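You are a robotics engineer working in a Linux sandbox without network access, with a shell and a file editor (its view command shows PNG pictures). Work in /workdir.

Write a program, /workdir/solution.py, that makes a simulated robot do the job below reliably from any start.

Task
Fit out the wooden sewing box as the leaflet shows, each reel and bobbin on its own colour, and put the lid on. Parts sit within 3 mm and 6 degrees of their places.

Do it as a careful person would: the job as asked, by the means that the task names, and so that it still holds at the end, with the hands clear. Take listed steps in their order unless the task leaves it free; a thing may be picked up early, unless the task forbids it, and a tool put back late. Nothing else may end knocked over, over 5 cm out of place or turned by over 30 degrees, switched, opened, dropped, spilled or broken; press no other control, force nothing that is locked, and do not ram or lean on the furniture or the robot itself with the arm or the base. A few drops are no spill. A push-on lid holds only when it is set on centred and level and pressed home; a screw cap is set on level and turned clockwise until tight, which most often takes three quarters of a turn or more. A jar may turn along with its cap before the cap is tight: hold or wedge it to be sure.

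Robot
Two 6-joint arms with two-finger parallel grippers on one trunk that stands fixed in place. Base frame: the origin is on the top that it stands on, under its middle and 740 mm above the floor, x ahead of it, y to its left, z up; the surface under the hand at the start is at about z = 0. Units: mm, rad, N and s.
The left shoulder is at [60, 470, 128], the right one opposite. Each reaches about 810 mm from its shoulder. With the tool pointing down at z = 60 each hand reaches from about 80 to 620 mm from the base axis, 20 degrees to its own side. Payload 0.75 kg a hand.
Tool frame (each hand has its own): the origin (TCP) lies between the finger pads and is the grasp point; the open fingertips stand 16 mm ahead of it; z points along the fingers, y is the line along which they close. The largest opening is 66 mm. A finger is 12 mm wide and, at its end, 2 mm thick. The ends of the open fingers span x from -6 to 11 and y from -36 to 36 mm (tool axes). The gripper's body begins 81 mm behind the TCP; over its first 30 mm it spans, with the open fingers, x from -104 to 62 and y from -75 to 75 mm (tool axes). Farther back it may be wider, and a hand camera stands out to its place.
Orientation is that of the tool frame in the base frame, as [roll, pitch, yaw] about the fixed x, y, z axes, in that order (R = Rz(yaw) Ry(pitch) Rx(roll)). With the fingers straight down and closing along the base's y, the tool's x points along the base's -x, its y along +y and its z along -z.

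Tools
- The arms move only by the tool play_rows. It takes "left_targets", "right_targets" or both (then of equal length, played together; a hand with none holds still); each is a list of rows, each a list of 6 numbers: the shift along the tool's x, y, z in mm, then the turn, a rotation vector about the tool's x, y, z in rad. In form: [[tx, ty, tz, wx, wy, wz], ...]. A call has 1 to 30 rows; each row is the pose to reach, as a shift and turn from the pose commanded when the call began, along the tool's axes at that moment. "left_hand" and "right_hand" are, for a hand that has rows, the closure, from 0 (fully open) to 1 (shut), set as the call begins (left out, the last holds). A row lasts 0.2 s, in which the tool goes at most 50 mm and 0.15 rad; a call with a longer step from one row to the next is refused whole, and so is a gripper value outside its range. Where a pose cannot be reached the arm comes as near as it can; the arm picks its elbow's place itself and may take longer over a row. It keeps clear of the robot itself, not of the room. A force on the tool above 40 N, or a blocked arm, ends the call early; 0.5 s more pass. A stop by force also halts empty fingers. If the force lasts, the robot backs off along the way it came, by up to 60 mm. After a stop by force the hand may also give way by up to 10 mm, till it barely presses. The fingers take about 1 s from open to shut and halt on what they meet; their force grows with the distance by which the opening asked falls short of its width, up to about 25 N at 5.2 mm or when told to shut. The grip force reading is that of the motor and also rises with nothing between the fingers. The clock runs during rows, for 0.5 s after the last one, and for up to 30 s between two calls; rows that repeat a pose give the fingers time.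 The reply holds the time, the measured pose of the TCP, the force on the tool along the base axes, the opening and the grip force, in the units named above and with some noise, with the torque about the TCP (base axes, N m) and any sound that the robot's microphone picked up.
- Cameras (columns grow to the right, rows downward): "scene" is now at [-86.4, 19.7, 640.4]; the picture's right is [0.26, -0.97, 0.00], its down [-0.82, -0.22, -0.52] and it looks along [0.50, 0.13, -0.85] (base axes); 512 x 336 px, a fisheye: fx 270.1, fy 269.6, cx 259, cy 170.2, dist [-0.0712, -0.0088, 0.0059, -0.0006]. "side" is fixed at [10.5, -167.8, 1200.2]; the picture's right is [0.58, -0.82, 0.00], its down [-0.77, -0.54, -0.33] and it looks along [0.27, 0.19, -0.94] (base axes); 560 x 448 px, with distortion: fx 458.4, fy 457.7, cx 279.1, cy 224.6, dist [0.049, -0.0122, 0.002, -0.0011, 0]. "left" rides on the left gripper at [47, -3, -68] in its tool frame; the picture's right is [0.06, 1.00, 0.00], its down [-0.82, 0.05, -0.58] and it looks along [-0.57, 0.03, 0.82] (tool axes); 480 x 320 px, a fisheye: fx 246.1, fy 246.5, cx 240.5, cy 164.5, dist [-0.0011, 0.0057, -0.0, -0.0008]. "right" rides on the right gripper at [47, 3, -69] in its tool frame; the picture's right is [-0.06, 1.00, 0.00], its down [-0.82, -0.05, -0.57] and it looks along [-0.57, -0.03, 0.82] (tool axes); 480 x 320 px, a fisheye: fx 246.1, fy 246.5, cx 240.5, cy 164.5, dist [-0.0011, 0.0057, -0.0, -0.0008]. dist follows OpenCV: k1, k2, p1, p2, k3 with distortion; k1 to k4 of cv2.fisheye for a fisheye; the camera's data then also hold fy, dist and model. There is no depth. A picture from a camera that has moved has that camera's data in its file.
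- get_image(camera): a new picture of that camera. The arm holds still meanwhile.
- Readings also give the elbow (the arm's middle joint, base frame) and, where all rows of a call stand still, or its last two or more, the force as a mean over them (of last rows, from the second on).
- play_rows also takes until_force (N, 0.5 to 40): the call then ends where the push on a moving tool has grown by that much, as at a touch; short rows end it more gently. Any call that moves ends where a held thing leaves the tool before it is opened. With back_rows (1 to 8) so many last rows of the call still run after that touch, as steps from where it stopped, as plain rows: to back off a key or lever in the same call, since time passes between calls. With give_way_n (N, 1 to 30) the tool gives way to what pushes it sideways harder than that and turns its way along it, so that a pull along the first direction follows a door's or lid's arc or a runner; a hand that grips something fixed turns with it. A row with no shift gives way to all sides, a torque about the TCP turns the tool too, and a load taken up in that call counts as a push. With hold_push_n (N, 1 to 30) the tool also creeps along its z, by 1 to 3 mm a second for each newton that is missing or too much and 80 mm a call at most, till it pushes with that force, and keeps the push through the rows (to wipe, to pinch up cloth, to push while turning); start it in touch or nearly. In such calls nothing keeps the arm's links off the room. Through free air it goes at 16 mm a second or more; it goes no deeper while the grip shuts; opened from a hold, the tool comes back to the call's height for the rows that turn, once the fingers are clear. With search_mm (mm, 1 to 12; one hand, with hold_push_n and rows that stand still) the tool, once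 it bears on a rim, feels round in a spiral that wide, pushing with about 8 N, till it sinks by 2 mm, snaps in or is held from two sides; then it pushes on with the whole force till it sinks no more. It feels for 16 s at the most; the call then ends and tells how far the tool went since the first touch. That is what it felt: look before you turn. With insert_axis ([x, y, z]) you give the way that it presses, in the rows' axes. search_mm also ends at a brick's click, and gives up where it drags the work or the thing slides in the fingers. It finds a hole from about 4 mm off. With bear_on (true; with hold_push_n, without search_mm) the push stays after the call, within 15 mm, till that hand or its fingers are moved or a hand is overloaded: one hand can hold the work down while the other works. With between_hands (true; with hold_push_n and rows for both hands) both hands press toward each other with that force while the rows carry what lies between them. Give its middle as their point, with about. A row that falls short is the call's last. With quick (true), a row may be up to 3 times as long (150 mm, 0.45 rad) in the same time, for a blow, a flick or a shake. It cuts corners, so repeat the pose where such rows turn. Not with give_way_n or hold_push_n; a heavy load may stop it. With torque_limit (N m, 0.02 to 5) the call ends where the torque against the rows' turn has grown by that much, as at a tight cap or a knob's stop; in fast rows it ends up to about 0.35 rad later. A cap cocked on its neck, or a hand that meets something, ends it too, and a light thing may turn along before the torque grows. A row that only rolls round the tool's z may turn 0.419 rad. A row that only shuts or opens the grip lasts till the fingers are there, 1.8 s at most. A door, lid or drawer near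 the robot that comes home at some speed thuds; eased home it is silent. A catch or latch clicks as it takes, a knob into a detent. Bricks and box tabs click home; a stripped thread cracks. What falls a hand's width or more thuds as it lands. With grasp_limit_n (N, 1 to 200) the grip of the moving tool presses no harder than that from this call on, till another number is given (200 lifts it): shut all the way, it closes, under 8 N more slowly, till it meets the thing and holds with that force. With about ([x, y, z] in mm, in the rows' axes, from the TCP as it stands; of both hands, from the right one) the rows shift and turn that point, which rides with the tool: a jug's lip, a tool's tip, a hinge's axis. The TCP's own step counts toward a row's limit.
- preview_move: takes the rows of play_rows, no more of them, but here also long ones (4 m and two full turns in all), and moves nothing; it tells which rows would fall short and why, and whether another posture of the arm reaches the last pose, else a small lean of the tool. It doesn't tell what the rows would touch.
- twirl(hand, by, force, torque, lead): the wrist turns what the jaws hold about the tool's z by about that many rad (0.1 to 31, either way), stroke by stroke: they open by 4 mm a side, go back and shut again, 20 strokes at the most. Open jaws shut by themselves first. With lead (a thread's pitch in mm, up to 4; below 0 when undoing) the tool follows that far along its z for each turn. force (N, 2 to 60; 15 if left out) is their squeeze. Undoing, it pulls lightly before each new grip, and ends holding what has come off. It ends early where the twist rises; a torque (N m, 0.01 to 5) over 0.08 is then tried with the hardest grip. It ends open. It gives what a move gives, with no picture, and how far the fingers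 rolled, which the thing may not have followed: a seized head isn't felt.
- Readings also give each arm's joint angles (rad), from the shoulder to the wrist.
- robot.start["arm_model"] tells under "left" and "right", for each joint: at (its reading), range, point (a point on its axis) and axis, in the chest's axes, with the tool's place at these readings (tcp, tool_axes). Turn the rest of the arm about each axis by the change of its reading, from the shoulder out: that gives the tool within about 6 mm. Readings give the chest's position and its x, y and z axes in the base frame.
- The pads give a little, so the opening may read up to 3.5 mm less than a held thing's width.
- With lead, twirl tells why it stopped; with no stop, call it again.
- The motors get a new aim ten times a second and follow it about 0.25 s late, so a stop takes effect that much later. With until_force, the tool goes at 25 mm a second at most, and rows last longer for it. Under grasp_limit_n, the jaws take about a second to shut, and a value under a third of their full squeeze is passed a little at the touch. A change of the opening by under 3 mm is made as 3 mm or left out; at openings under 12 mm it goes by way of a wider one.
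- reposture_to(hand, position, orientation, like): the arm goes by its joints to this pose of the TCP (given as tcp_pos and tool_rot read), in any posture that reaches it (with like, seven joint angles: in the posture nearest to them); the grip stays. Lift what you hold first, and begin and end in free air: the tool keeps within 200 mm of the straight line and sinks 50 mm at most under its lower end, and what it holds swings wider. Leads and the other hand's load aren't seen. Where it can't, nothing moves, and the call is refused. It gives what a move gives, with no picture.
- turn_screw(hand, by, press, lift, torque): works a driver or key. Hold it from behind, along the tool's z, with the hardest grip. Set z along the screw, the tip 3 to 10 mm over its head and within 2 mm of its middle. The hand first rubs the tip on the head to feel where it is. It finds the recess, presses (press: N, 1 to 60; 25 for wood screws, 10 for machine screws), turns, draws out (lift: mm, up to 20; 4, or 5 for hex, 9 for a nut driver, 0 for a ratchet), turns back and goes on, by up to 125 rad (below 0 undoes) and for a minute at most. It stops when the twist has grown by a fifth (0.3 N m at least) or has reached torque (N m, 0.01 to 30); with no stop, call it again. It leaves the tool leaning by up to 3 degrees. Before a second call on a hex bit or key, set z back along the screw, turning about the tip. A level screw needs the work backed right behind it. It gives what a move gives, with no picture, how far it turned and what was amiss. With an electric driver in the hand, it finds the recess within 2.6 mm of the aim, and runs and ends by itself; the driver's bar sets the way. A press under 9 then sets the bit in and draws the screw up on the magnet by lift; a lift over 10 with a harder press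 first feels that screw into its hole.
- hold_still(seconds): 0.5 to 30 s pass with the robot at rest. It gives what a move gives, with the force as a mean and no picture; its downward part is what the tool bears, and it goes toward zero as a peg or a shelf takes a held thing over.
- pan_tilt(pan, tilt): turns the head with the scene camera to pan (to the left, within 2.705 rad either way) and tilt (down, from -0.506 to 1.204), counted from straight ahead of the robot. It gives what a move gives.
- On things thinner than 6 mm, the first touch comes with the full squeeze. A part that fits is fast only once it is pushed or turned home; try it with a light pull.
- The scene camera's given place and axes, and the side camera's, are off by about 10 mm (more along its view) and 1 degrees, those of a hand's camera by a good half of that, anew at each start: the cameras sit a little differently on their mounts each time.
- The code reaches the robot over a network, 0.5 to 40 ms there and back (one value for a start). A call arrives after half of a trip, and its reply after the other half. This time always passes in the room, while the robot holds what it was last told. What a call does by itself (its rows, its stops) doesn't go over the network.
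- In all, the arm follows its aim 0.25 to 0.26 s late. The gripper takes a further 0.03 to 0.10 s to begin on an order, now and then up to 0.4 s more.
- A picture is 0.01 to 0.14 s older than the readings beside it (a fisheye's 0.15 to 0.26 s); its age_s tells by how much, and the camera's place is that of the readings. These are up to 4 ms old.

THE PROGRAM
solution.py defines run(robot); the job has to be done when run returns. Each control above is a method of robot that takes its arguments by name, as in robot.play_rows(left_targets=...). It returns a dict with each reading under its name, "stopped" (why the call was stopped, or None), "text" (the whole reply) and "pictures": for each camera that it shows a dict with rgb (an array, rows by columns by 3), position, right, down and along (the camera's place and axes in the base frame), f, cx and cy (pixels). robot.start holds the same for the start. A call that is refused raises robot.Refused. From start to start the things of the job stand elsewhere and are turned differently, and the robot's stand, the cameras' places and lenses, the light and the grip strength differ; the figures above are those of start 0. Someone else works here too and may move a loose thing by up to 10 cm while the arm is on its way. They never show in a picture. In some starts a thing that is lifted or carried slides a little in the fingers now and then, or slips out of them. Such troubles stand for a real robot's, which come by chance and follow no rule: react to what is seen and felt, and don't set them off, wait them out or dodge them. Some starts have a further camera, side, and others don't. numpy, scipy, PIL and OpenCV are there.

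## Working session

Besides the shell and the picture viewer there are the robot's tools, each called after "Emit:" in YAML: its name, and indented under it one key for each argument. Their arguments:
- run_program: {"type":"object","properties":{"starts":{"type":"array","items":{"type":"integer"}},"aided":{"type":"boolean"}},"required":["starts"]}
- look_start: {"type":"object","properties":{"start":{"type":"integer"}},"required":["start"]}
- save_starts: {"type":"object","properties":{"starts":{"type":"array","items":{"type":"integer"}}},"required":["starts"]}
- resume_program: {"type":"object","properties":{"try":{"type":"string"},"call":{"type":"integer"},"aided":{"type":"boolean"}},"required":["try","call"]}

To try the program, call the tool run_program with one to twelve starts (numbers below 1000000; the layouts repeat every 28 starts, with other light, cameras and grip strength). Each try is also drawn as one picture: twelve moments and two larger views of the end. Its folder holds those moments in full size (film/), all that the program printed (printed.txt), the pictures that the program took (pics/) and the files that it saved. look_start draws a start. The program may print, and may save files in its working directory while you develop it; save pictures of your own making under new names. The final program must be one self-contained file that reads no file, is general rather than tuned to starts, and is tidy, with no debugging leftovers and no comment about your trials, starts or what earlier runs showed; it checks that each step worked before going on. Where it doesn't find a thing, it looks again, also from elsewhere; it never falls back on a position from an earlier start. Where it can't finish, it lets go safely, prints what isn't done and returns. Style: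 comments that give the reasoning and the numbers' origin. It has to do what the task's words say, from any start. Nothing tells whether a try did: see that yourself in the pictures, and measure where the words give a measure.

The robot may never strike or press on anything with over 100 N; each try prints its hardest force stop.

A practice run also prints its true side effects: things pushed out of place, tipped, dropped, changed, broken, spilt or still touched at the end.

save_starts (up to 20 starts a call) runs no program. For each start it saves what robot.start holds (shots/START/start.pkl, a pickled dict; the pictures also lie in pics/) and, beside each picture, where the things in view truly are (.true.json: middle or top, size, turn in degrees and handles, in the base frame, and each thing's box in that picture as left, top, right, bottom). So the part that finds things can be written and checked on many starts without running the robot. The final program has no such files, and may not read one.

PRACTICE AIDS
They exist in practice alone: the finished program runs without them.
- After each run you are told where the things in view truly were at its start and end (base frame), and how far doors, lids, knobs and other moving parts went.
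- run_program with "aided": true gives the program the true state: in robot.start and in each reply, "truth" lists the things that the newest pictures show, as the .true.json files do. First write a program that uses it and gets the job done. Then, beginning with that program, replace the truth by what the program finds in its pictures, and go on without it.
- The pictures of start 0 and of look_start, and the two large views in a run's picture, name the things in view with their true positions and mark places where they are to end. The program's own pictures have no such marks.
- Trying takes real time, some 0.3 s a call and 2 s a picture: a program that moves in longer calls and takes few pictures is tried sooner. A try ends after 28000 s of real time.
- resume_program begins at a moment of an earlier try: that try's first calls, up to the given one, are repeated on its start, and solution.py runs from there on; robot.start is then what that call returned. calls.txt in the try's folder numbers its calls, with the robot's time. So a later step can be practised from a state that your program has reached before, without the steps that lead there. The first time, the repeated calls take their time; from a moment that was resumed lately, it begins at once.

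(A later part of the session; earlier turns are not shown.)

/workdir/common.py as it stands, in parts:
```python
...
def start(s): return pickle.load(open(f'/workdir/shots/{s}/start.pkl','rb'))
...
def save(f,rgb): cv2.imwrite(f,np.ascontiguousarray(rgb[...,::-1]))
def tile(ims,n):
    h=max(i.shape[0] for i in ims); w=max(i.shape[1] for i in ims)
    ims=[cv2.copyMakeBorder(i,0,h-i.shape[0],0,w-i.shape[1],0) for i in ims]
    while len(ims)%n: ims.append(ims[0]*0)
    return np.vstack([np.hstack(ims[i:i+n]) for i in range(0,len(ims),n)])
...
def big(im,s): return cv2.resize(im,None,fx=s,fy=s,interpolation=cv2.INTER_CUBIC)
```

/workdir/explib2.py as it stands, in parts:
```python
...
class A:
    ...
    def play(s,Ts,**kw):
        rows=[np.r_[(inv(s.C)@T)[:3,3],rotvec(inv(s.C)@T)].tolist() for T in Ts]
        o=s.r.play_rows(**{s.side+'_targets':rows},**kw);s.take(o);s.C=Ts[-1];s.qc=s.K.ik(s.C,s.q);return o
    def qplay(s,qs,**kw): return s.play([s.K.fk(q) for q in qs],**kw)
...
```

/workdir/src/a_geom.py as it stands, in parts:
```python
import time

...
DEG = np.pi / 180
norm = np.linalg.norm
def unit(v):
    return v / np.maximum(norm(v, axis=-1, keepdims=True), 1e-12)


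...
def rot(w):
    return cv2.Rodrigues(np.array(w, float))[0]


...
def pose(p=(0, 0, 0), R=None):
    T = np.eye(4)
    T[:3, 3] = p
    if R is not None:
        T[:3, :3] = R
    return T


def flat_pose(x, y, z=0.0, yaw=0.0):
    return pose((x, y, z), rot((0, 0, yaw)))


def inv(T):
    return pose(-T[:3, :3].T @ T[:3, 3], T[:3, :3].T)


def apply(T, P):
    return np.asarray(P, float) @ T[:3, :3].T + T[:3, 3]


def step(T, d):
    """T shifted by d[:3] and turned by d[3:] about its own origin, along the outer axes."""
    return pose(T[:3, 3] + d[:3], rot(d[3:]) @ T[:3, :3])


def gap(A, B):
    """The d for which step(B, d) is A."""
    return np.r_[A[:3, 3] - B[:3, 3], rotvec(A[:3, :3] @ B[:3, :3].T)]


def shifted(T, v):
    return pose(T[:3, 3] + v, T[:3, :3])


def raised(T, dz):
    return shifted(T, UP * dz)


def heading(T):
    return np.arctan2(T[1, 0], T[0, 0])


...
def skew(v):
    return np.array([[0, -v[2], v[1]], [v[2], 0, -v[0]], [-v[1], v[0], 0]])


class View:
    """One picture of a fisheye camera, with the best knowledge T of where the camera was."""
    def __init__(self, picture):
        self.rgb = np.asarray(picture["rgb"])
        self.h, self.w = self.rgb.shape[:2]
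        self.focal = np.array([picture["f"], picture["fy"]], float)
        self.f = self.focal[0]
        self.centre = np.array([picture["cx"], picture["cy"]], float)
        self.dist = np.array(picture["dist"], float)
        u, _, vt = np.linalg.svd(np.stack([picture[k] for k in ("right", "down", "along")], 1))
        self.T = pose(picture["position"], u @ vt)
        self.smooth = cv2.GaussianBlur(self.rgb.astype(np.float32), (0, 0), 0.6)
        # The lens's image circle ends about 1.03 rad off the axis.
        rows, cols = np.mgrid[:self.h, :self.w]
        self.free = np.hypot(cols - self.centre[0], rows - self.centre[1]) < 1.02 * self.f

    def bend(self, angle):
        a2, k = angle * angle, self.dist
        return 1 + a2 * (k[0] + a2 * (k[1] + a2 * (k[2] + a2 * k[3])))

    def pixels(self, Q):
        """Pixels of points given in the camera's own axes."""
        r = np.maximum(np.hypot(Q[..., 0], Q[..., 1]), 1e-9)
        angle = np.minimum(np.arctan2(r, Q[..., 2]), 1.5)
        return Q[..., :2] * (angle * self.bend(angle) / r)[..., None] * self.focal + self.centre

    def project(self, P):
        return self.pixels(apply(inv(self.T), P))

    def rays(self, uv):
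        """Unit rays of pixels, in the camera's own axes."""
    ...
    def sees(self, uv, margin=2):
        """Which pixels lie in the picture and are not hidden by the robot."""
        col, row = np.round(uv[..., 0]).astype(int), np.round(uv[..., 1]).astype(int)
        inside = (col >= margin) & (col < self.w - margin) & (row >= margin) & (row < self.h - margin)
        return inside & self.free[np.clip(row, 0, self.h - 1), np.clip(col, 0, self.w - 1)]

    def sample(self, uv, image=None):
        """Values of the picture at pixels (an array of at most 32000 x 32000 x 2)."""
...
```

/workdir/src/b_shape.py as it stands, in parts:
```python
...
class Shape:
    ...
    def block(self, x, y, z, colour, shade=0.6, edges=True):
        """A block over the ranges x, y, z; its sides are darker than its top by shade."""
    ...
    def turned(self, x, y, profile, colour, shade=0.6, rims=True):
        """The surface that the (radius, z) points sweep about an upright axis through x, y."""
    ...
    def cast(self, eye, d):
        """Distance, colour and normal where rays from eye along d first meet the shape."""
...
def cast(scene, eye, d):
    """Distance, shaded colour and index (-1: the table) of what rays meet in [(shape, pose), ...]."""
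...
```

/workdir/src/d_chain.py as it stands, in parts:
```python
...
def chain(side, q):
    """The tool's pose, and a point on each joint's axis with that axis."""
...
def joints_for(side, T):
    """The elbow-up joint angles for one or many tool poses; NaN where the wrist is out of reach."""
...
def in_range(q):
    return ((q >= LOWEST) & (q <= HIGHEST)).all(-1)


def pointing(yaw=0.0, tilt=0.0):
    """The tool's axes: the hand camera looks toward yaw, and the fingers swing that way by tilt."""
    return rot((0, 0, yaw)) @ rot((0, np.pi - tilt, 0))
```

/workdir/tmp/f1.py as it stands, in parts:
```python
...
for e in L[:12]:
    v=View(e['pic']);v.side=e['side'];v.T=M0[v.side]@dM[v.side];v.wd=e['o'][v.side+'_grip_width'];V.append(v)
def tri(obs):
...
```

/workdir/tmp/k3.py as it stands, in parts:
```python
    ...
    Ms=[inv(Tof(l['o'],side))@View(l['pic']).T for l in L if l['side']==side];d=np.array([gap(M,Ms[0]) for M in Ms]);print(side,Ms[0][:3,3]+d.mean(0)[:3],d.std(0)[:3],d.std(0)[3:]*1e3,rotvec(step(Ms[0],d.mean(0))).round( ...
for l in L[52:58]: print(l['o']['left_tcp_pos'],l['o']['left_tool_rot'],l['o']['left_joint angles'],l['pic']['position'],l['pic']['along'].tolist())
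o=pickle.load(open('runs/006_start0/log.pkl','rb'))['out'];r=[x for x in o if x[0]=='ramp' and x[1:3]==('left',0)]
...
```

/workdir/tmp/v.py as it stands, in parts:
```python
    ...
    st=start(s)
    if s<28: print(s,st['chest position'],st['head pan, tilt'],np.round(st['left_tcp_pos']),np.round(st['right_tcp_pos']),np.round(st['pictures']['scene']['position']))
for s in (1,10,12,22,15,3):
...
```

View /workdir/tmp/a.png

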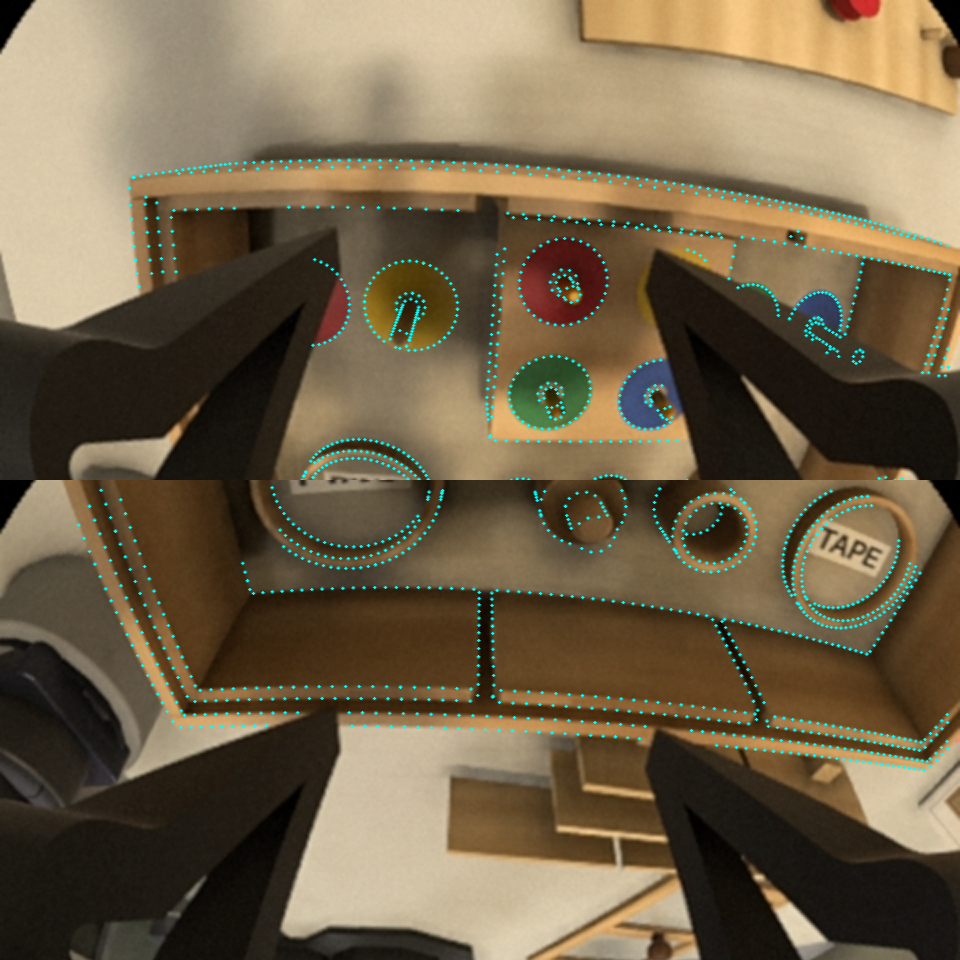

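```bash
cd /workdir && cat > src/c_fit.py <<'E'
# ----------------------------------------------------------------------------------------------
# Fitting a shape's edges to a picture
# ----------------------------------------------------------------------------------------------
# Brightness and two colour differences of log RGB. Shadows change only the first, so it counts less.
OPPONENT = np.array([[0.2, 0.2, 0.2], [0.9, -0.9, 0.0], [0.45, 0.45, -0.9]]).T


def tone(rgb):
    return np.log(np.asarray(rgb, np.float32) + 12) @ OPPONENT


class Edges:
    """Points P with tangents D on a thing's edges, and the change of tone expected across each."""

    def __init__(self, view, P, D, change):
        self.view, self.P, self.D, self.change = view, P, D, change

    def __len__(self):
        return len(self.P)

    def where(self, T):
        uv = self.view.project(apply(T, self.P))
        along = unit(self.view.project(apply(T, self.P + 0.1 * self.D)) - uv)
        return uv, along, along[:, ::-1] * (1, -1)

    def profiles(self, T, reach):
        """Every half pixel across each edge: how fast the picture changes, and how well that suits."""
        uv, along, across = self.where(T)
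        s = np.arange(-reach - 1.0, reach + 1.1, 0.5)
        line = uv[:, None] + across[:, None] * s[None, :, None]
        rgb = sum(self.view.sample(line + k * along[:, None]) for k in (-1.0, 0.0, 1.0)) / 3
        slope = rgb[:, 2:] - rgb[:, :-2]
        change = (slope / (rgb[:, 1:-1] + 12)) @ OPPONENT
        likeness = (unit(change) * unit(self.change)[:, None]).sum(2)
        # The edge lies where the plain values change fastest; the logarithm's peak is off to the dark side.
        strength = norm((slope / (rgb.mean(1, keepdims=True) + 12)) @ OPPONENT, axis=2)
        clear = np.minimum(1, norm(change, axis=2) / (0.1 * norm(self.change, axis=1))[:, None])
        return s[1:-1], strength, np.clip((likeness - 0.3) / 0.5, 0, 1) * clear * self.view.sees(line[:, 1:-1])

    def measure(self, T, reach):
        """For each edge the normal of the plane through the camera in which it is seen, and a weight."""
        s, strength, good = self.profiles(T, reach)
        inner = strength[:, 1:-1]
        peak = (inner >= strength[:, :-2]) & (inner > strength[:, 2:])
        score = peak * good[:, 1:-1] * np.sqrt(inner) * np.exp(-0.5 * (s[1:-1] / reach) ** 2)
        k, i, found = score.argmax(1) + 1, np.arange(len(self)), score.max(1) > 0
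        a, b, c = strength[i, k - 1], strength[i, k], strength[i, k + 1]
        offset = s[k] + 0.25 * (a - c) / np.minimum(a - 2 * b + c, -1e-9) * found
        uv, along, across = self.where(T)
        uv = uv + across * offset[:, None]
        plane = unit(np.cross(self.view.rays(uv), self.view.rays(uv + along)))
        return plane @ self.view.T[:3, :3].T, found * good[i, k] ** 2

    def misfit(self, T, plane):
        """The edges' distances from their planes in pixels, and how a step of T changes them."""
        P = apply(T, self.P)
        ray = P - self.view.T[:3, 3]
        plane = plane * (self.view.f / norm(ray, axis=1))[:, None]
        return (plane * ray).sum(1), np.c_[plane, np.cross(P - T[:3, 3], plane)]

    def slid(self, T, reach, turns=(0.0,)):
        """T after the slide and turn across the picture, within reach pixels, that suits the edges best."""
        uv, _, across = self.where(T)
        s, strength, good = self.profiles(T, 1.5 * reach)
        good = cv2.GaussianBlur((good * np.minimum(strength / 0.1, 1)).astype(np.float32), (0, 1), 2.5, sigmaY=0.01)
        grid = np.arange(-reach, reach + 0.1, 1.5)
        slides, best = np.stack(np.meshgrid(grid, grid), -1).reshape(-1, 2), (-1, None)
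        for turn in turns:
            swing = turn * (uv - uv.mean(0))[:, ::-1] * (1, -1)
            k = np.round((slides @ across.T + (swing * across).sum(1) - s[0]) * 2).astype(int)
            score = good[np.arange(len(uv)), np.clip(k, 0, len(s) - 1)].mean(1)
            best = max(best, (score.max(), swing + slides[score.argmax()]), key=lambda b: b[0])
        R = Rotation.align_vectors(self.view.rays(uv + best[1]), self.view.rays(uv))[0].as_matrix()
        return self.view.T @ pose(R=R) @ inv(self.view.T) @ T


def visible_edges(view, shape, T, others=(), spacing=2.5):
    """The edges of a shape at T that the view should show clearly, with the others in the way."""
    eye, to_camera = view.T[:3, 3], inv(view.T) @ T
    P, D = shape.edges(apply(inv(T), eye), spacing)
    Q = apply(to_camera, P)
    uv = view.pixels(Q)
    along = view.pixels(apply(to_camera, P + 0.1 * D)) - uv
    # An edge seen nearly end on (under 0.2 of its full size) has no clear direction.
    keep = view.sees(uv, 3) & (norm(along, axis=1) > 0.02 * view.f / norm(Q, axis=1))
    P, D, Q, uv, across = P[keep], D[keep], Q[keep], uv[keep], unit(along[keep])[:, ::-1] * (1, -1)
    scene = [(shape, T), *others]
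    keep = cast(scene, eye, unit(Q) @ view.T[:3, :3].T)[0] > norm(Q, axis=1) - 0.7
    P, D, uv, across = P[keep], D[keep], uv[keep], across[keep]
    sides = np.vstack([uv + k * across for k in (-1.6, -0.4, 0.4, 1.6)])
    _, colour, which = cast(scene, eye, view.rays(sides) @ view.T[:3, :3].T)
    colour, own = tone(colour).reshape(4, -1, 3), (which.reshape(4, -1)[1:3] == 0).any(0)
    change = colour[2] - colour[1]
    # Another edge within 1.6 px would pull this one aside; a change under 0.1 is lost in the grain.
    crowding = norm(colour[0] - colour[1], axis=1) + norm(colour[3] - colour[2], axis=1)
    keep = own & (norm(change, axis=1) > 0.1) & (crowding < 0.6 * norm(change, axis=1))
    keep &= view.sees(uv + 3 * across) & view.sees(uv - 3 * across)
    return Edges(view, P[keep], D[keep], change[keep])


class Fit:
    """The pose T at which a thing's edges suit the pictures best.

    edges_at(T) lists the Edges in each picture, prior is the information (6 x 6) that the first
    guess carries, and each reach is one round that seeks the edges within so many pixels.
    The result holds the pictures' own information, the number of edges and the share that was met."""

    def __init__(self, edges_at, guess, prior, reaches=(6, 3, 2), begin=None):
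        self.T, self.info, self.count, self.share = guess if begin is None else begin, np.zeros((6, 6)), 0, 0.0
        for reach in reaches:
            seen = [(e, *e.measure(self.T, reach)) for e in edges_at(self.T) if len(e)]
            if not seen:
                self.info, self.count, self.share = np.zeros((6, 6)), 0, 0.0
                return
            good = np.concatenate([w for _, _, w in seen])
            for _ in range(5):
                r, J = (np.concatenate(a) for a in zip(*(e.misfit(self.T, plane) for e, plane, _ in seen)))
                # Cauchy weights. Neighbours share their errors, so each edge counts as good to 1 px only.
                w = good / (1 + (4 * r / reach) ** 2)
                self.info = J.T * w @ J
                pull = J.T @ (w * r) + prior @ gap(self.T, guess)
                self.T = step(self.T, -np.linalg.solve(self.info + prior, pull))
            self.count, self.share = len(r), np.mean((good > 0.3) & (np.abs(r) < 1))


def information(shift, turn):
    """The information of a pose known to so many mm and rad (one number each, or one for each axis)."""
    return np.diag(1 / np.r_[np.ones(3) * shift, np.ones(3) * turn] ** 2)


E
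cat > src/f_arm.py <<'E'
# ----------------------------------------------------------------------------------------------
# Calibration: where the hands truly are
# ----------------------------------------------------------------------------------------------
class Rig:
    """A Kalman filter over what the readings don't tell, fed by pictures of the fingers and the box.

    For each arm: six joint offsets, the error of the camera's mount, a shift of the base; then the
    box's x, y and heading. The first spreads are those that the task gives for these errors."""
    FIRST = {"left": 0, "right": 15}

    def __init__(self):
        arm = [0.015] * 3 + [0.035] * 3 + [4.0] * 3 + [0.008] * 3 + [1.5] * 3
        self.x, self.P = np.zeros(33), np.diag(np.square(arm + arm + [1.0, 1.0, 1.0]))

    def share_of(self, side, x=None):
        return (self.x if x is None else x)[self.FIRST[side]:][:15]

    def tool(self, side, q, x=None):
        x = self.share_of(side, x)
        return shifted(chain(side, q + x[:6])[0], x[12:])

    def joints(self, side, T):
        """The readings at which the tool is truly at T (one pose or many)."""
        x, T = self.share_of(side), T.copy()
        T[..., :3, 3] -= x[12:]
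        return joints_for(side, T) - x[:6]

    def mount(self, side, x=None):
        x = self.share_of(side, x)
        return CAMERA[side] @ pose(x[6:9], rot(x[9:12]))

    def camera(self, side, q, x=None):
        return self.tool(side, q, x) @ self.mount(side, x)

    def box(self, x=None):
        x = self.x if x is None else x
        return flat_pose(x[30], x[31], 0, x[32])

    def put_box(self, T, spread):
        self.x[30:], self.P[30:], self.P[:, 30:] = (*T[:2, 3], heading(T)), 0, 0
        self.loosen_box(spread)

    def loosen_box(self, spread):
        """The box may have slid by this many mm, at its middle or at its ends."""
        self.P[30:, 30:] += np.diag(np.square([spread, spread, spread / 140]))

    def slope(self, misfit, x):
        base = misfit(x)
        return base, np.stack([(misfit(x + d) - base) / 1e-5 for d in np.eye(33) * 1e-5], 1)

    def surprise(self, misfit, noise):
        r, J = self.slope(misfit, self.x)
        return r @ np.linalg.solve(J @ self.P @ J.T + noise, r)

    def learn(self, misfit, noise):
        """Take in that misfit(x) is zero within the covariance noise."""
        x = self.x
        for _ in range(2):
            r, J = self.slope(misfit, x)
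            gain = self.P @ J.T @ np.linalg.inv(J @ self.P @ J.T + noise)
            x = self.x - gain @ (r + J @ (self.x - x))
        keep = np.eye(33) - gain @ J
        self.x, self.P = x, keep @ self.P @ keep.T + gain @ noise @ gain.T


# ----------------------------------------------------------------------------------------------
# One arm
# ----------------------------------------------------------------------------------------------
FULL_OPENING = 66.0
# A finger's corners in the tool's axes, y counted outward from its pad: the blade, then the knuckle.
BLADE = np.array([(8.5, 0, 16.5), (-1.7, 0, 16.5), (8.5, 2, 16.5), (-1.7, 2, 16.5),
                  (-26, 6.8, -50), (19, 5.5, -36), (19, 25.5, -36), (-24, 28, -45)])
KNUCKLE = np.array([(x, y, z) for x, z in ((19, -30), (27, -38), (28, -48), (20, -70), (-26, -70), (-26, -50))
                    for y in (6, 28)])


class Arm:
    def __init__(self, robot, rig, side):
        self.robot, self.rig, self.side = robot, rig, side
        self.tweak, self.closure = np.eye(4), 0.0
        self.read(robot.start)
        self.aim = self.q.copy()
        self.way = np.zeros(6)

    def read(self, reply):
        side = self.side
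        self.q = np.array(reply[side + "_joint angles"])[JOINTS] * SENSE[side]
        self.width, self.force = reply[side + "_grip_width"], np.array(reply[side + "_force"])
        self.squeeze, self.stopped = reply[side + "_gripper_force"], reply.get("stopped")

    @property
    def tool(self):
        return self.tweak @ self.rig.tool(self.side, self.q)

    def joints(self, T):
        return self.rig.joints(self.side, inv(self.tweak) @ T)

    def lag(self, q, way):
        """How far the joints stay off their aim after moving forward (way 1) or back (way -1)."""
        middle, half = np.array([0, 16, 7, 0, 0, 0]), np.array([3, 14, 7, 2.5, 5, 3])
        return (middle - half * way) / 1000

    def sync(self):
        """Give the arm an aim outright: rows count from the last aim, which a stop leaves unknown."""
        self.aim = self.q - self.lag(self.q, 0)
        T = chain(self.side, self.aim)[0]
        self.read(self.robot.reposture_to(
            hand=self.side, position=T[:3, 3].tolist(),
            orientation=Rotation.from_matrix(T[:3, :3]).as_euler("xyz").tolist(),
            like=np.insert(self.aim * SENSE[self.side], 2, 0).tolist()))

    def play(self, aims, **options):
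        """Aim the joints at each of these angles in turn, a row each."""
        for i in range(0, len(aims), 30):
            part, back = aims[i:i + 30], inv(chain(self.side, self.aim)[0])
            rows = [gap(back @ chain(self.side, q)[0], np.eye(4)).tolist() for q in part]
            self.read(self.robot.play_rows(**{self.side + "_targets": rows}, **options))
            self.aim = part[-1]
            if self.stopped:
                return

    def follow(self, path, speed, rest=0):
        """Go through closely spaced joint angles, at most speed mm a row, leading each joint by its lag."""
        path = np.array(path)
        poses = [chain(self.side, q)[0] for q in path]
        steps = np.array([gap(b, a) for a, b in zip(poses, poses[1:])])
        cost = np.r_[0, np.cumsum(np.maximum(norm(steps[:, :3], axis=1) / speed, norm(steps[:, 3:], axis=1) / 0.12))]
        at = np.linspace(0, cost[-1], int(cost[-1]) + 2)
        path = np.stack([np.interp(at, cost, path[:, j]) for j in range(6)], 1)
        aims = [self.aim]
        for before, q in zip(path, path[1:]):
            moves = np.abs(q - before) > 1e-4
            self.way = np.where(moves, np.sign(q - before), self.way)
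            aim = q - self.lag(q, self.way)
            d = gap(chain(self.side, aim)[0], chain(self.side, aims[-1])[0])
            n = int(max(norm(d[:3]) / 48, norm(d[3:]) / 0.145)) + 1
            aims += list(np.linspace(aims[-1], aim, n + 1)[1:])
        self.play(aims[1:] + aims[-1:] * rest)

    def line(self, T, speed=40, rest=0):
        here = self.tool
        d = gap(T, here)
        n = int(max(norm(d[:3]) / 10, norm(d[3:]) / 0.05)) + 2
        path = self.joints(np.array([step(here, d * k) for k in np.linspace(0, 1, n)]))
        self.follow(path, speed, rest)

    def swing(self, T, rest=0):
        self.follow(np.linspace(self.q, self.joints(T), 25), 42, rest)

    def grip(self, width, **options):
        self.closure = float(np.clip(1 - width / FULL_OPENING, 0, 1))
        self.play([self.aim], **{self.side + "_hand": self.closure}, **options)

    def fingers(self, points):
        """Points given for one finger, on both, in the tool's axes."""
        return [(points + (0, self.width / 2, 0)) * (1, k, 1) for k in (-1, 1)]

    def look(self):
        """A picture from the hand's camera, with the fingers masked out."""
        view = View(self.robot.get_image(camera=self.side)["pictures"][self.side])
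        view.q = joints_for(self.side, view.T @ inv(CAMERA[self.side]))
        view.side, view.T = self.side, self.tweak @ self.rig.camera(self.side, view.q)
        hidden = np.zeros((view.h, view.w), np.uint8)
        for corners in self.fingers(BLADE) + self.fingers(KNUCKLE):
            P = (corners[:, None, None] + np.linspace(0, 1, 5)[:, None] * (corners - corners[:, None])[:, :, None])
            uv = view.pixels(apply(inv(self.rig.mount(self.side)), P.reshape(-1, 3)))
            cv2.fillConvexPoly(hidden, cv2.convexHull(np.round(uv).astype(np.int32)), 1)
        view.lens, view.free = view.free, view.free & (cv2.dilate(hidden, np.ones((3, 3))) == 0)
        return view

    def learn_mount(self, view):
        """Find the camera's place on the hand from the two long edges of each finger's outline."""
        P, D, change = [], [], []
        for a, b, inward in (((-1.9, 0.05, 16), (-12.85, 3.1, -14), -1), ((8.4, 2.1, 16), (14.3, 15.5, -14), 1)):
            ends = self.fingers(np.array([a, b], float))
            for k, (a, b) in zip((-1, 1), ends):
                P.append(a + np.outer(np.linspace(0.05, 0.9, 25), b - a))
                D.append(np.tile(unit(b - a), (25, 1)))
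                change.append(np.tile(k * inward * (tone(TABLE) - tone((30, 28, 26))), (25, 1)))
        own = copy.copy(view)
        own.T, own.free = self.rig.mount(self.side), view.lens
        edges = Edges(own, np.vstack(P), np.vstack(D), np.vstack(change))
        fit = Fit(lambda T: [edges], np.eye(4), information(5, 0.01), (14, 8, 4, 2), edges.slid(np.eye(4), 24))
        if fit.share > 0.6:
            seen = inv(own.T) @ fit.T
            self.rig.learn(lambda x: gap(self.rig.mount(self.side, x) @ seen, np.eye(4)),
                           np.linalg.inv(fit.info + information(50, 0.1)) + np.linalg.inv(information(0.3, 0.001)))
        return fit


E
sed -i 's/^import time$/import copy/' src/a_geom.py
cat > dev.py <<'E'
import glob,sys,time
sys.path.insert(0,'/workdir')
for _f in sorted(glob.glob('/workdir/src/[a-y]_*.py')): exec(compile(open(_f).read(),_f,'exec'))
import pickle,json
from common import start,truth,save,tile,big
np.set_printoptions(suppress=True,linewidth=170,precision=2)
def render(view,scene,sub=1):
    r,c=np.mgrid[:view.h*sub,:view.w*sub];uv=(np.stack([c,r],-1).reshape(-1,2)+.5)/sub-.5
    out=[cast(scene,view.T[:3,3],view.rays(u)@view.T[:3,:3].T)[1] for u in np.array_split(uv,10*sub*sub)]
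    return np.clip(np.vstack(out),0,255).reshape(view.h*sub,view.w*sub,3).astype(np.uint8)
def dots(im,uv,s,col=(0,255,255),r=1):
    for u in uv: cv2.circle(im,tuple(np.round(((u+.5)*s-.5)*8).astype(int).tolist()),r*8,col,-1,cv2.LINE_AA,3)
    return im
def overlay(view,scene,s=2,im=None,gain=1.2,spacing=2.5,others=[]):
    im=big(np.clip(view.rgb*gain,0,255).astype(np.uint8),s) if im is None else im
    for i,(sh,T) in enumerate(scene):
        e=visible_edges(view,sh,T,scene[:i]+scene[i+1:]+others,spacing);dots(im,view.project(apply(T,e.P)),s)
    return im
class Fake:
    def __init__(s,st): s.start=st;s.pics=st.get('pictures')
    def get_image(s,camera): return dict(pictures=s.pics)
E
cat > tmp/t.py <<'E'
from dev import *
for s in range(0,28,3):
    st=start(s);r=Fake(st);rig=Rig()
    for side in('left','right'):
        a=Arm(r,rig,side);v=a.look();f=a.learn_mount(v);print(s,side,f.share,rig.share_of(side)[6:9],rig.share_of(side)[9:12]/DEG,np.sqrt(np.diag(rig.P))[6:9])
D=pickle.load(open('runs/008_start0/log.pkl','rb'));ims=[];rig=Rig()
for e in D['log'][:12]:
    r=Fake(e['o']);r.pics={e['side']:e['pic']};a=Arm(r,rig,e['side']);f=a.learn_mount(a.look());v=a.look();print(f.share,rig.share_of(a.side)[6:9],rig.share_of(a.side)[9:12]/DEG)
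    im=(255*(v.rgb/255)**.5).astype(np.uint8);c,_=cv2.findContours(v.free.astype(np.uint8),cv2.RETR_LIST,cv2.CHAIN_APPROX_NONE);cv2.drawContours(im,c,-1,(0,255,255));ims.append(im)
save('tmp/a.png',tile([ims[i] for i in(0,2,4,7,9,11)],3))
E
./py tmp/t.py
```

```text
0 left 1.0 [-2.88  0.95 -4.18] [-0.12  0.09 -0.24] [0.73 0.53 0.42]
0 right 1.0 [ 1.26  2.81 -5.14] [ 0.1  -0.07  0.49] [0.73 0.53 0.42]
3 left 1.0 [ 2.78 -3.57  0.2 ] [-0.1   0.11 -0.36] [0.71 0.51 0.4 ]
3 right 0.99 [ 1.13  0.72 -5.01] [-0.14  0.01  0.04] [0.71 0.51 0.4 ]
6 left 0.98 [-0.15  5.32 -1.33] [ 0.02  0.1  -0.21] [0.71 0.52 0.41]
6 right 0.99 [-1.07  2.62  7.9 ] [ 0.09 -0.01  0.23] [0.71 0.52 0.41]
9 left 0.96 [ 2.95  3.49 -2.08] [-0.26  0.05  0.19] [0.71 0.53 0.41]
9 right 0.99 [-0.19 -1.62  0.61] [-0.05  0.02 -0.  ] [0.71 0.53 0.41]
12 left 0.99 [-1.27 -2.77 -8.95] [ 0.    0.03 -0.21] [0.78 0.56 0.43]
12 right 1.0 [-3.03 -8.9   6.28] [ 0.27 -0.02 -0.3 ] [0.78 0.56 0.43]
15 left 0.98 [-0.77  1.41 -4.89] [ 0.07 -0.02 -0.04] [0.74 0.54 0.42]
15 right 0.7 [ 4.13  5.87 -4.67] [ 0.37 -0.33  1.78] [0.74 0.54 0.42]
18 left 0.92 [-0.98 -5.55 -3.02] [-0.02 -0.15  1.27] [0.77 0.56 0.42]
18 right 0.84 [-3.94  2.63 10.67] [ 0.06 -0.08 -0.16] [0.77 0.56 0.42]
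21 left 1.0 [-1.16  4.31  8.35] [ 0.01 -0.17  0.24] [0.63 0.46 0.37]
21 right 1.0 [1.42 1.59 0.93] [-0.08 -0.08  0.31] [0.63 0.46 0.37]
24 left 0.96 [4.32 2.56 7.36] [0.05 0.14 0.18] [0.65 0.47 0.39]
24 right 1.0 [ 1.28 -3.67 -5.19] [ 0.07  0.02 -0.25] [0.65 0.47 0.39]
27 left 0.97 [0.98 1.41 8.53] [ 0.14  0.14 -0.23] [0.64 0.47 0.37]
27 right 0.99 [-3.98 -0.18 -2.29] [ 0.04 -0.04 -0.43] [0.64 0.47 0.37]
0.94 [-2.92  0.98 -4.12] [-0.08  0.09 -0.25]
1.0 [-3.05  0.92 -4.22] [-0.14  0.16 -0.26]
1.0 [-3.12  0.87 -4.15] [-0.16  0.2  -0.25]
1.0 [-3.16  0.84 -4.17] [-0.19  0.22 -0.25]
0.9 [-3.21  0.84 -4.16] [-0.19  0.25 -0.25]
0.68 [-3.6   0.59 -4.05] [-0.27  0.51 -0.22]
0.99 [ 1.25  2.8  -5.14] [ 0.09 -0.06  0.49]
0.99 [ 1.26  2.92 -5.28] [ 0.15 -0.06  0.52]
1.0 [ 1.24  2.97 -5.22] [ 0.19 -0.05  0.54]
1.0 [ 1.2   3.   -5.23] [ 0.22 -0.03  0.56]
1.0 [ 1.16  3.02 -5.23] [ 0.23 -0.    0.56]
0.62 [ 1.31  2.92 -5.19] [ 0.24 -0.11  0.54]
```

View /workdir/tmp/a.png

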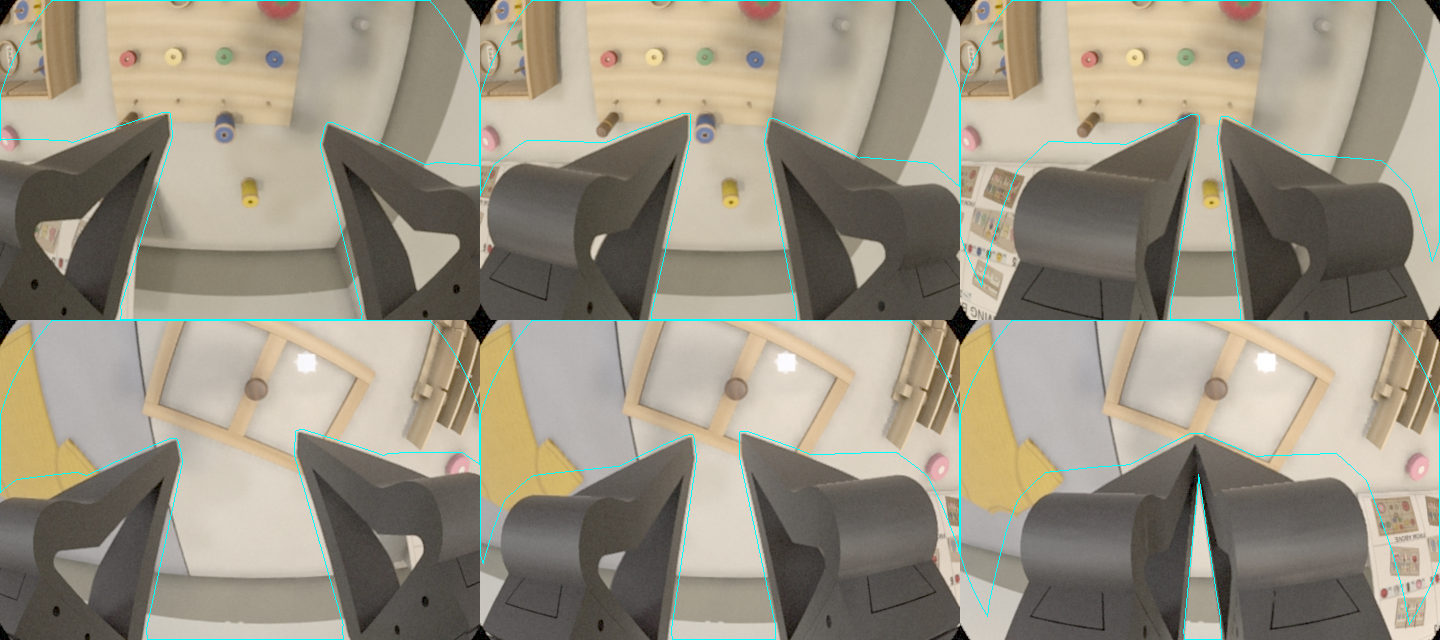

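```bash
cd /workdir && python - <<'E'
import re
s=open('src/a_geom.py').read()
s=s.replace('''        # The lens's image circle ends about 1.03 rad off the axis.
        rows, cols = np.mgrid[:self.h, :self.w]
        self.free = np.hypot(cols - self.centre[0], rows - self.centre[1]) < 1.02 * self.f
''','''        # The lens's image circle ends about 1.1 rad off the axis.
        rows, cols = np.mgrid[:self.h, :self.w]
        self.free = np.hypot(cols - self.centre[0], rows - self.centre[1]) < 1.07 * self.bend(1.07) * self.f
''')
open('src/a_geom.py','w').write(s)
s=open('src/f_arm.py').read()
s=s.replace("((19, -30), (27, -38), (28, -48), (20, -70), (-26, -70), (-26, -50))","((17, -31), (23, -38), (25, -48), (19, -70), (-26, -70), (-26, -50))")
s=s.replace('''        fit = Fit(lambda T: [edges], np.eye(4), information(5, 0.01), (14, 8, 4, 2), edges.slid(np.eye(4), 24))
        if fit.share > 0.6:''','''        begins = [edges.slid(pose(own.T[:3, 2] * depth), 27) for depth in (-8, 0, 8)]
        fit = max((Fit(lambda T: [edges], np.eye(4), information(5, 0.008), (10, 6, 4, 2), T) for T in begins),
                  key=lambda f: f.share)
        if fit.share > 0.8:''')
open('src/f_arm.py','w').write(s)
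E
cat > src/e_things.py <<'E'
# ----------------------------------------------------------------------------------------------
# The kit. Sizes in mm, as measured in hand-camera pictures; z = 0 is each thing's underside.
# ----------------------------------------------------------------------------------------------
COLOURS = {"red": (160, 40, 35), "yellow": (195, 150, 25), "green": (45, 110, 50), "blue": (45, 65, 130)}
# Places in the box: x along it, y toward the side with the reels.
FLOOR, BLOCK_TOP, LINER_TOP, RIM = 8.0, 35.7, 60.0, 65.4
REEL_PEGS = {"yellow": (-68, 44), "green": (68, 44), "blue": (108, 44), "red": (-108, 44)}
BOBBIN_PINS = {"red": (-19, 63), "yellow": (19, 63), "green": (-19, 25), "blue": (19, 25)}
TAPE_RING, CUSHION_RING, NEEDLE_SOCKET, THIMBLE_POST = (88, -44), (-88, -44), (20, -44), (-20, -44)


def box_shape():
    s, slot = Shape(), 2.15
    s.block((-135, 135), (-91, 91), (0, FLOOR), FELT, edges=False)
    for k in (-1, 1):
        s.block((-140, 140), sorted((k * 90.7, k * 96)), (0, RIM), WOOD, 0.5)
        s.block(sorted((k * 134.7, k * 140)), (-90.7, 90.7), (0, RIM), WOOD, 0.5)
        for x in ((-134.7, -44 - slot), (-44 + slot, 44 - slot), (44 + slot, 134.7)):
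            s.block(x, sorted((k * 86, k * 90.7)), (FLOOR, LINER_TOP), WOOD, 0.5)
        for y in ((-86, -slot), (slot, 86)):
            s.block(sorted((k * 130, k * 134.7)), y, (FLOOR, LINER_TOP), WOOD, 0.5)
        # The slots for the dividers lie in shadow.
        for x in (-44, 44):
            s.block((x - slot, x + slot), sorted((k * 86.1, k * 90.7)), (FLOOR, 57), DIM, 0.5, False)
        s.block(sorted((k * 130.1, k * 134.7)), (-slot, slot), (FLOOR, 57), DIM, 0.5, False)
    s.block((-38, 38), (6, 82), (FLOOR, BLOCK_TOP), WOOD, 0.45)
    for colour, (x, y) in REEL_PEGS.items():
        s.turned(x, y, [(17, FLOOR + 0.2), (5.3, FLOOR + 0.2)], COLOURS[colour])
        s.turned(x, y, [(2.9, FLOOR), (2.9, 40), (0, 40)], WOOD)
    for colour, (x, y) in BOBBIN_PINS.items():
        s.turned(x, y, [(13.7, BLOCK_TOP + 0.2), (4.2, BLOCK_TOP + 0.2)], COLOURS[colour])
        s.turned(x, y, [(2.4, BLOCK_TOP), (2.4, 48), (0, 48)], BRASS)
    for place, inner, outer, top in ((TAPE_RING, 25.4, 29.1, 16.5), (CUSHION_RING, 25.4, 29.1, 16.5),
                                     (NEEDLE_SOCKET, 10.3, 13.4, 28)):
        s.turned(*place, [(outer, FLOOR), (outer, top), (inner, top), (inner, FLOOR)], WOOD, 0.45)
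    return s.turned(*THIMBLE_POST, [(12, FLOOR), (12, 27.5), (5, 27.5), (5, 45), (0, 45)], WOOD, 0.5)


BOX = box_shape()


E
cat > src/g_box.py <<'E'
def see_box(rig, arm, view, others=(), slide=0):
    """Fit the box to a hand camera's picture and calibrate by it. Returns the fit, or None if it isn't there."""
    view.T, guess = rig.camera(arm.side, view.q), rig.box()
    seen = inv(view.T) @ guess

    def misfit(x):
        return gap(rig.camera(arm.side, view.q, x) @ seen, rig.box(x))

    # What the calibration can't explain: 0.3 mm and 1 mrad at the camera.
    lever = np.eye(6)
    lever[:3, 3:] = -skew(guess[:3, 3] - view.T[:3, 3])
    play = lever @ np.linalg.inv(information(0.3, 0.001)) @ lever.T
    J = rig.slope(misfit, rig.x)[1]
    prior = np.linalg.inv(J @ rig.P @ J.T + play + np.linalg.inv(information((3, 3, 0.1), (1e-4, 1e-4, 0.02))))
    begin = guess
    if slide:
        edges = visible_edges(view, BOX, guess, others, 5)
        begin = edges.slid(guess, slide, np.linspace(-0.075, 0.075, 11)) if len(edges) > 50 else guess
    fit = Fit(lambda T: [visible_edges(view, BOX, T, others)], guess, prior, (10, 6, 3, 2) if slide else (4, 2), begin)
    if fit.count < 150 or fit.share < 0.55:
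        return None
    seen, noise = inv(view.T) @ fit.T, np.linalg.inv(fit.info + information(50, 0.2)) + play
    rig.loosen_box(0.1)
    fit.surprise = rig.surprise(misfit, noise)
    if fit.surprise > 25:
        rig.loosen_box(10)
    rig.learn(misfit, noise)
    view.T = rig.box() @ inv(seen)
    arm.tweak = view.T @ inv(rig.camera(arm.side, view.q))
    return fit


E
cat > exp1.py <<'E'
import pickle
np.set_printoptions(suppress=True,linewidth=170,precision=2)
LOG=[];MOV=[]
def snap(a,tag):
    o=a.robot.get_image(camera=a.side);real=a.robot
    class F:
        def get_image(s,camera): return o
    a.robot=F();v=a.look();a.robot=real
    LOG.append(dict(side=a.side,pic=o['pictures'][a.side],tag=tag,q=a.q,width=a.width,x=a.rig.x.copy()));return v
def go(a,T,rest=3,hi=150):
    here=a.tool;z=max(hi,here[2,3],T[2,3]);a.tweak=np.eye(4)
    if not in_range(a.joints(T)): print('unreachable',T[:3,3],a.joints(T));return False
    while not in_range(a.joints(raised(T,z-T[2,3]))): z-=5
    if here[2,3]<hi-20: a.line(raised(here,hi-here[2,3]))
    a.swing(raised(T,z-T[2,3]),rest=rest if z-T[2,3]<1 else 0)
    if z-T[2,3]>=1: a.line(T,rest=rest)
    MOV.append((a.side,a.q.copy(),a.aim.copy(),a.way.copy(),'go'))
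    return True
def look(a,target,az,el,dist,tag):
    R=pointing(az,el+12*DEG-35*DEG);d=np.array([np.cos(az)*np.sin(el),np.sin(az)*np.sin(el),-np.cos(el)])
    T=pose(np.array(target)-d*dist-R@[47,0,-68.5],R)
    if go(a,T): return snap(a,tag)
def run(robot):
    rig=Rig();L=Arm(robot,rig,'left');R=Arm(robot,rig,'right')
    tr={t['name']:t for t in robot.start['truth']};b=tr['wooden sewing box'];TB=flat_pose(*b['centre'][:2],0,b['yaw']*DEG);rig.put_box(TB,5)
    park={L:pose((330,430,230),pointing()),R:pose((330,-430,230),pointing())}
    for a in(L,R): a.sync();go(a,park[a]);print(a.learn_mount(snap(a,'finger')).share)
    def boxview(a,t,daz,el,dist,slide=0):
        p=apply(TB,t);az=np.arctan2(*(p-SHOULDER[a.side])[1::-1]);v=look(a,p,az+daz,el*DEG,dist,'box')
        if v is not None:
            f=see_box(rig,a,v,slide=slide);LOG[-1]['T']=v.T
            print(a.side,f and (f.count,round(f.share,2),round(f.surprise,1)),(v.T[:3,3]-rig.camera(a.side,v.q)[:3,3]))
    first=b['centre'][1]>80
    for a in(L,R):
        for i,(daz,el,dist) in enumerate(((0,30,280),(.8,25,260),(-.8,25,260),(0,55,300),(0,15,220),(1.6,20,230),(-1.6,20,230),(.4,45,200))): boxview(a,(0,0,30),daz,el,dist,30 if i<3 else 0)
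        if a is L and first:
            for t,daz,el,dist in(((-44,88,62),-.4,10,125),((-44,-88,62),-.4,45,155),((-132,0,62),-1,12,125),((132,0,62),.6,30,135),((0,88,62),0,50,170),((135,90,62),.5,40,150)): boxview(a,t,daz,el,dist)
            for n in('blue cotton reel','yellow plastic bobbin','pincushion','silver thimble','needle case','red cotton reel'):
                p=np.array(tr[n]['centre']);az=np.arctan2(p[1]-470,p[0]-60)
                for da,el,dist in((0,8,135),(0,40,140),(.7,50,150),(-.7,35,140)): look(a,p,az+da,el*DEG,dist,n)
            for p,az,el,dist in(((354,360,8),0,10,300),((354,360,8),-.5,35,280),((560,120,120),-.3,60,330),((560,120,120),0,65,330)): look(a,p,az,el*DEG,dist,'board' if p[2]<10 else 'leaflet')
        if a is R and first:
            p=np.array(tr['round tape measure']['centre'])
            for az,el,dist in((.8,35,160),(.5,45,170),(1.1,45,170),(.2,55,170)): look(a,p,az,el*DEG,dist,'round tape measure')
            for t,az,el,dist in(((296,-140,30),1.35,50,200),((303,-109,30),1.35,20,200),((303,-109,30),.3,30,200),((303,-109,30),2.4,30,200),((380,-130,30),.3,25,150),((220,-100,30),2,25,150)): look(a,t,az,el*DEG,dist,'rack')
            for t,az,el,dist in(((300,-360,10),0,10,270),((300,-360,10),1.2,30,230),((300,-360,20),.5,55,170),((300,-360,20),-.6,50,190),((380,-300,10),.8,55,160)): look(a,t,az,el*DEG,dist,'lid')
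            look(a,(560,120,120),.6,62*DEG,400,'leaflet')
        go(a,park[a])
    print(rig.x[:6]*1e3,rig.x[15:21]*1e3,rig.x[12:15],rig.x[27:])
    rng=np.random.default_rng(0)
    for a,k in((L,1),(R,-1)):
      for i in range(10):
        r=rng.uniform(180,560);az=-k*rng.uniform(.3,1.2)
        if not go(a,pose(SHOULDER[a.side]*[1,1,0]+[r*np.cos(az),r*np.sin(az),rng.uniform(130,160)],pointing(az+rng.uniform(-1,1),rng.uniform(-.1,.4))),rest=1,hi=130): continue
        q0=a.q.copy()
        for sg in(1,-1,1,-1):
            a.follow(np.linspace(a.q,a.q+sg*rng.uniform(.008,.03)*np.array([1,1,-1,1,1,1]),5),10,1);MOV.append((a.side,a.q.copy(),a.aim.copy(),a.way.copy(),'small'))
      go(a,park[a])
    pickle.dump(dict(log=LOG,mov=MOV,start=robot.start,x=rig.x),open('log.pkl','wb'))
E
cat src/[a-y]_*.py exp1.py > solution.py; ./py tmp/t.py | head -20 | cut -c1-70 | sed -n '11,14p'
```

```text
15 left 0.98 [-0.78  1.4  -4.9 ] [ 0.06 -0.02 -0.04] [0.74 0.54 0.42]
15 right 1.0 [-1.5   0.48 11.65] [ 0.14 -0.02  0.21] [0.74 0.54 0.42]
18 left 0.95 [ -3.97  -3.17 -11.67] [ 0.11 -0.    0.08] [0.8  0.59 0.4
18 right 0.84 [-3.96  2.6  10.67] [ 0.04 -0.06 -0.16] [0.8  0.59 0.44]
```

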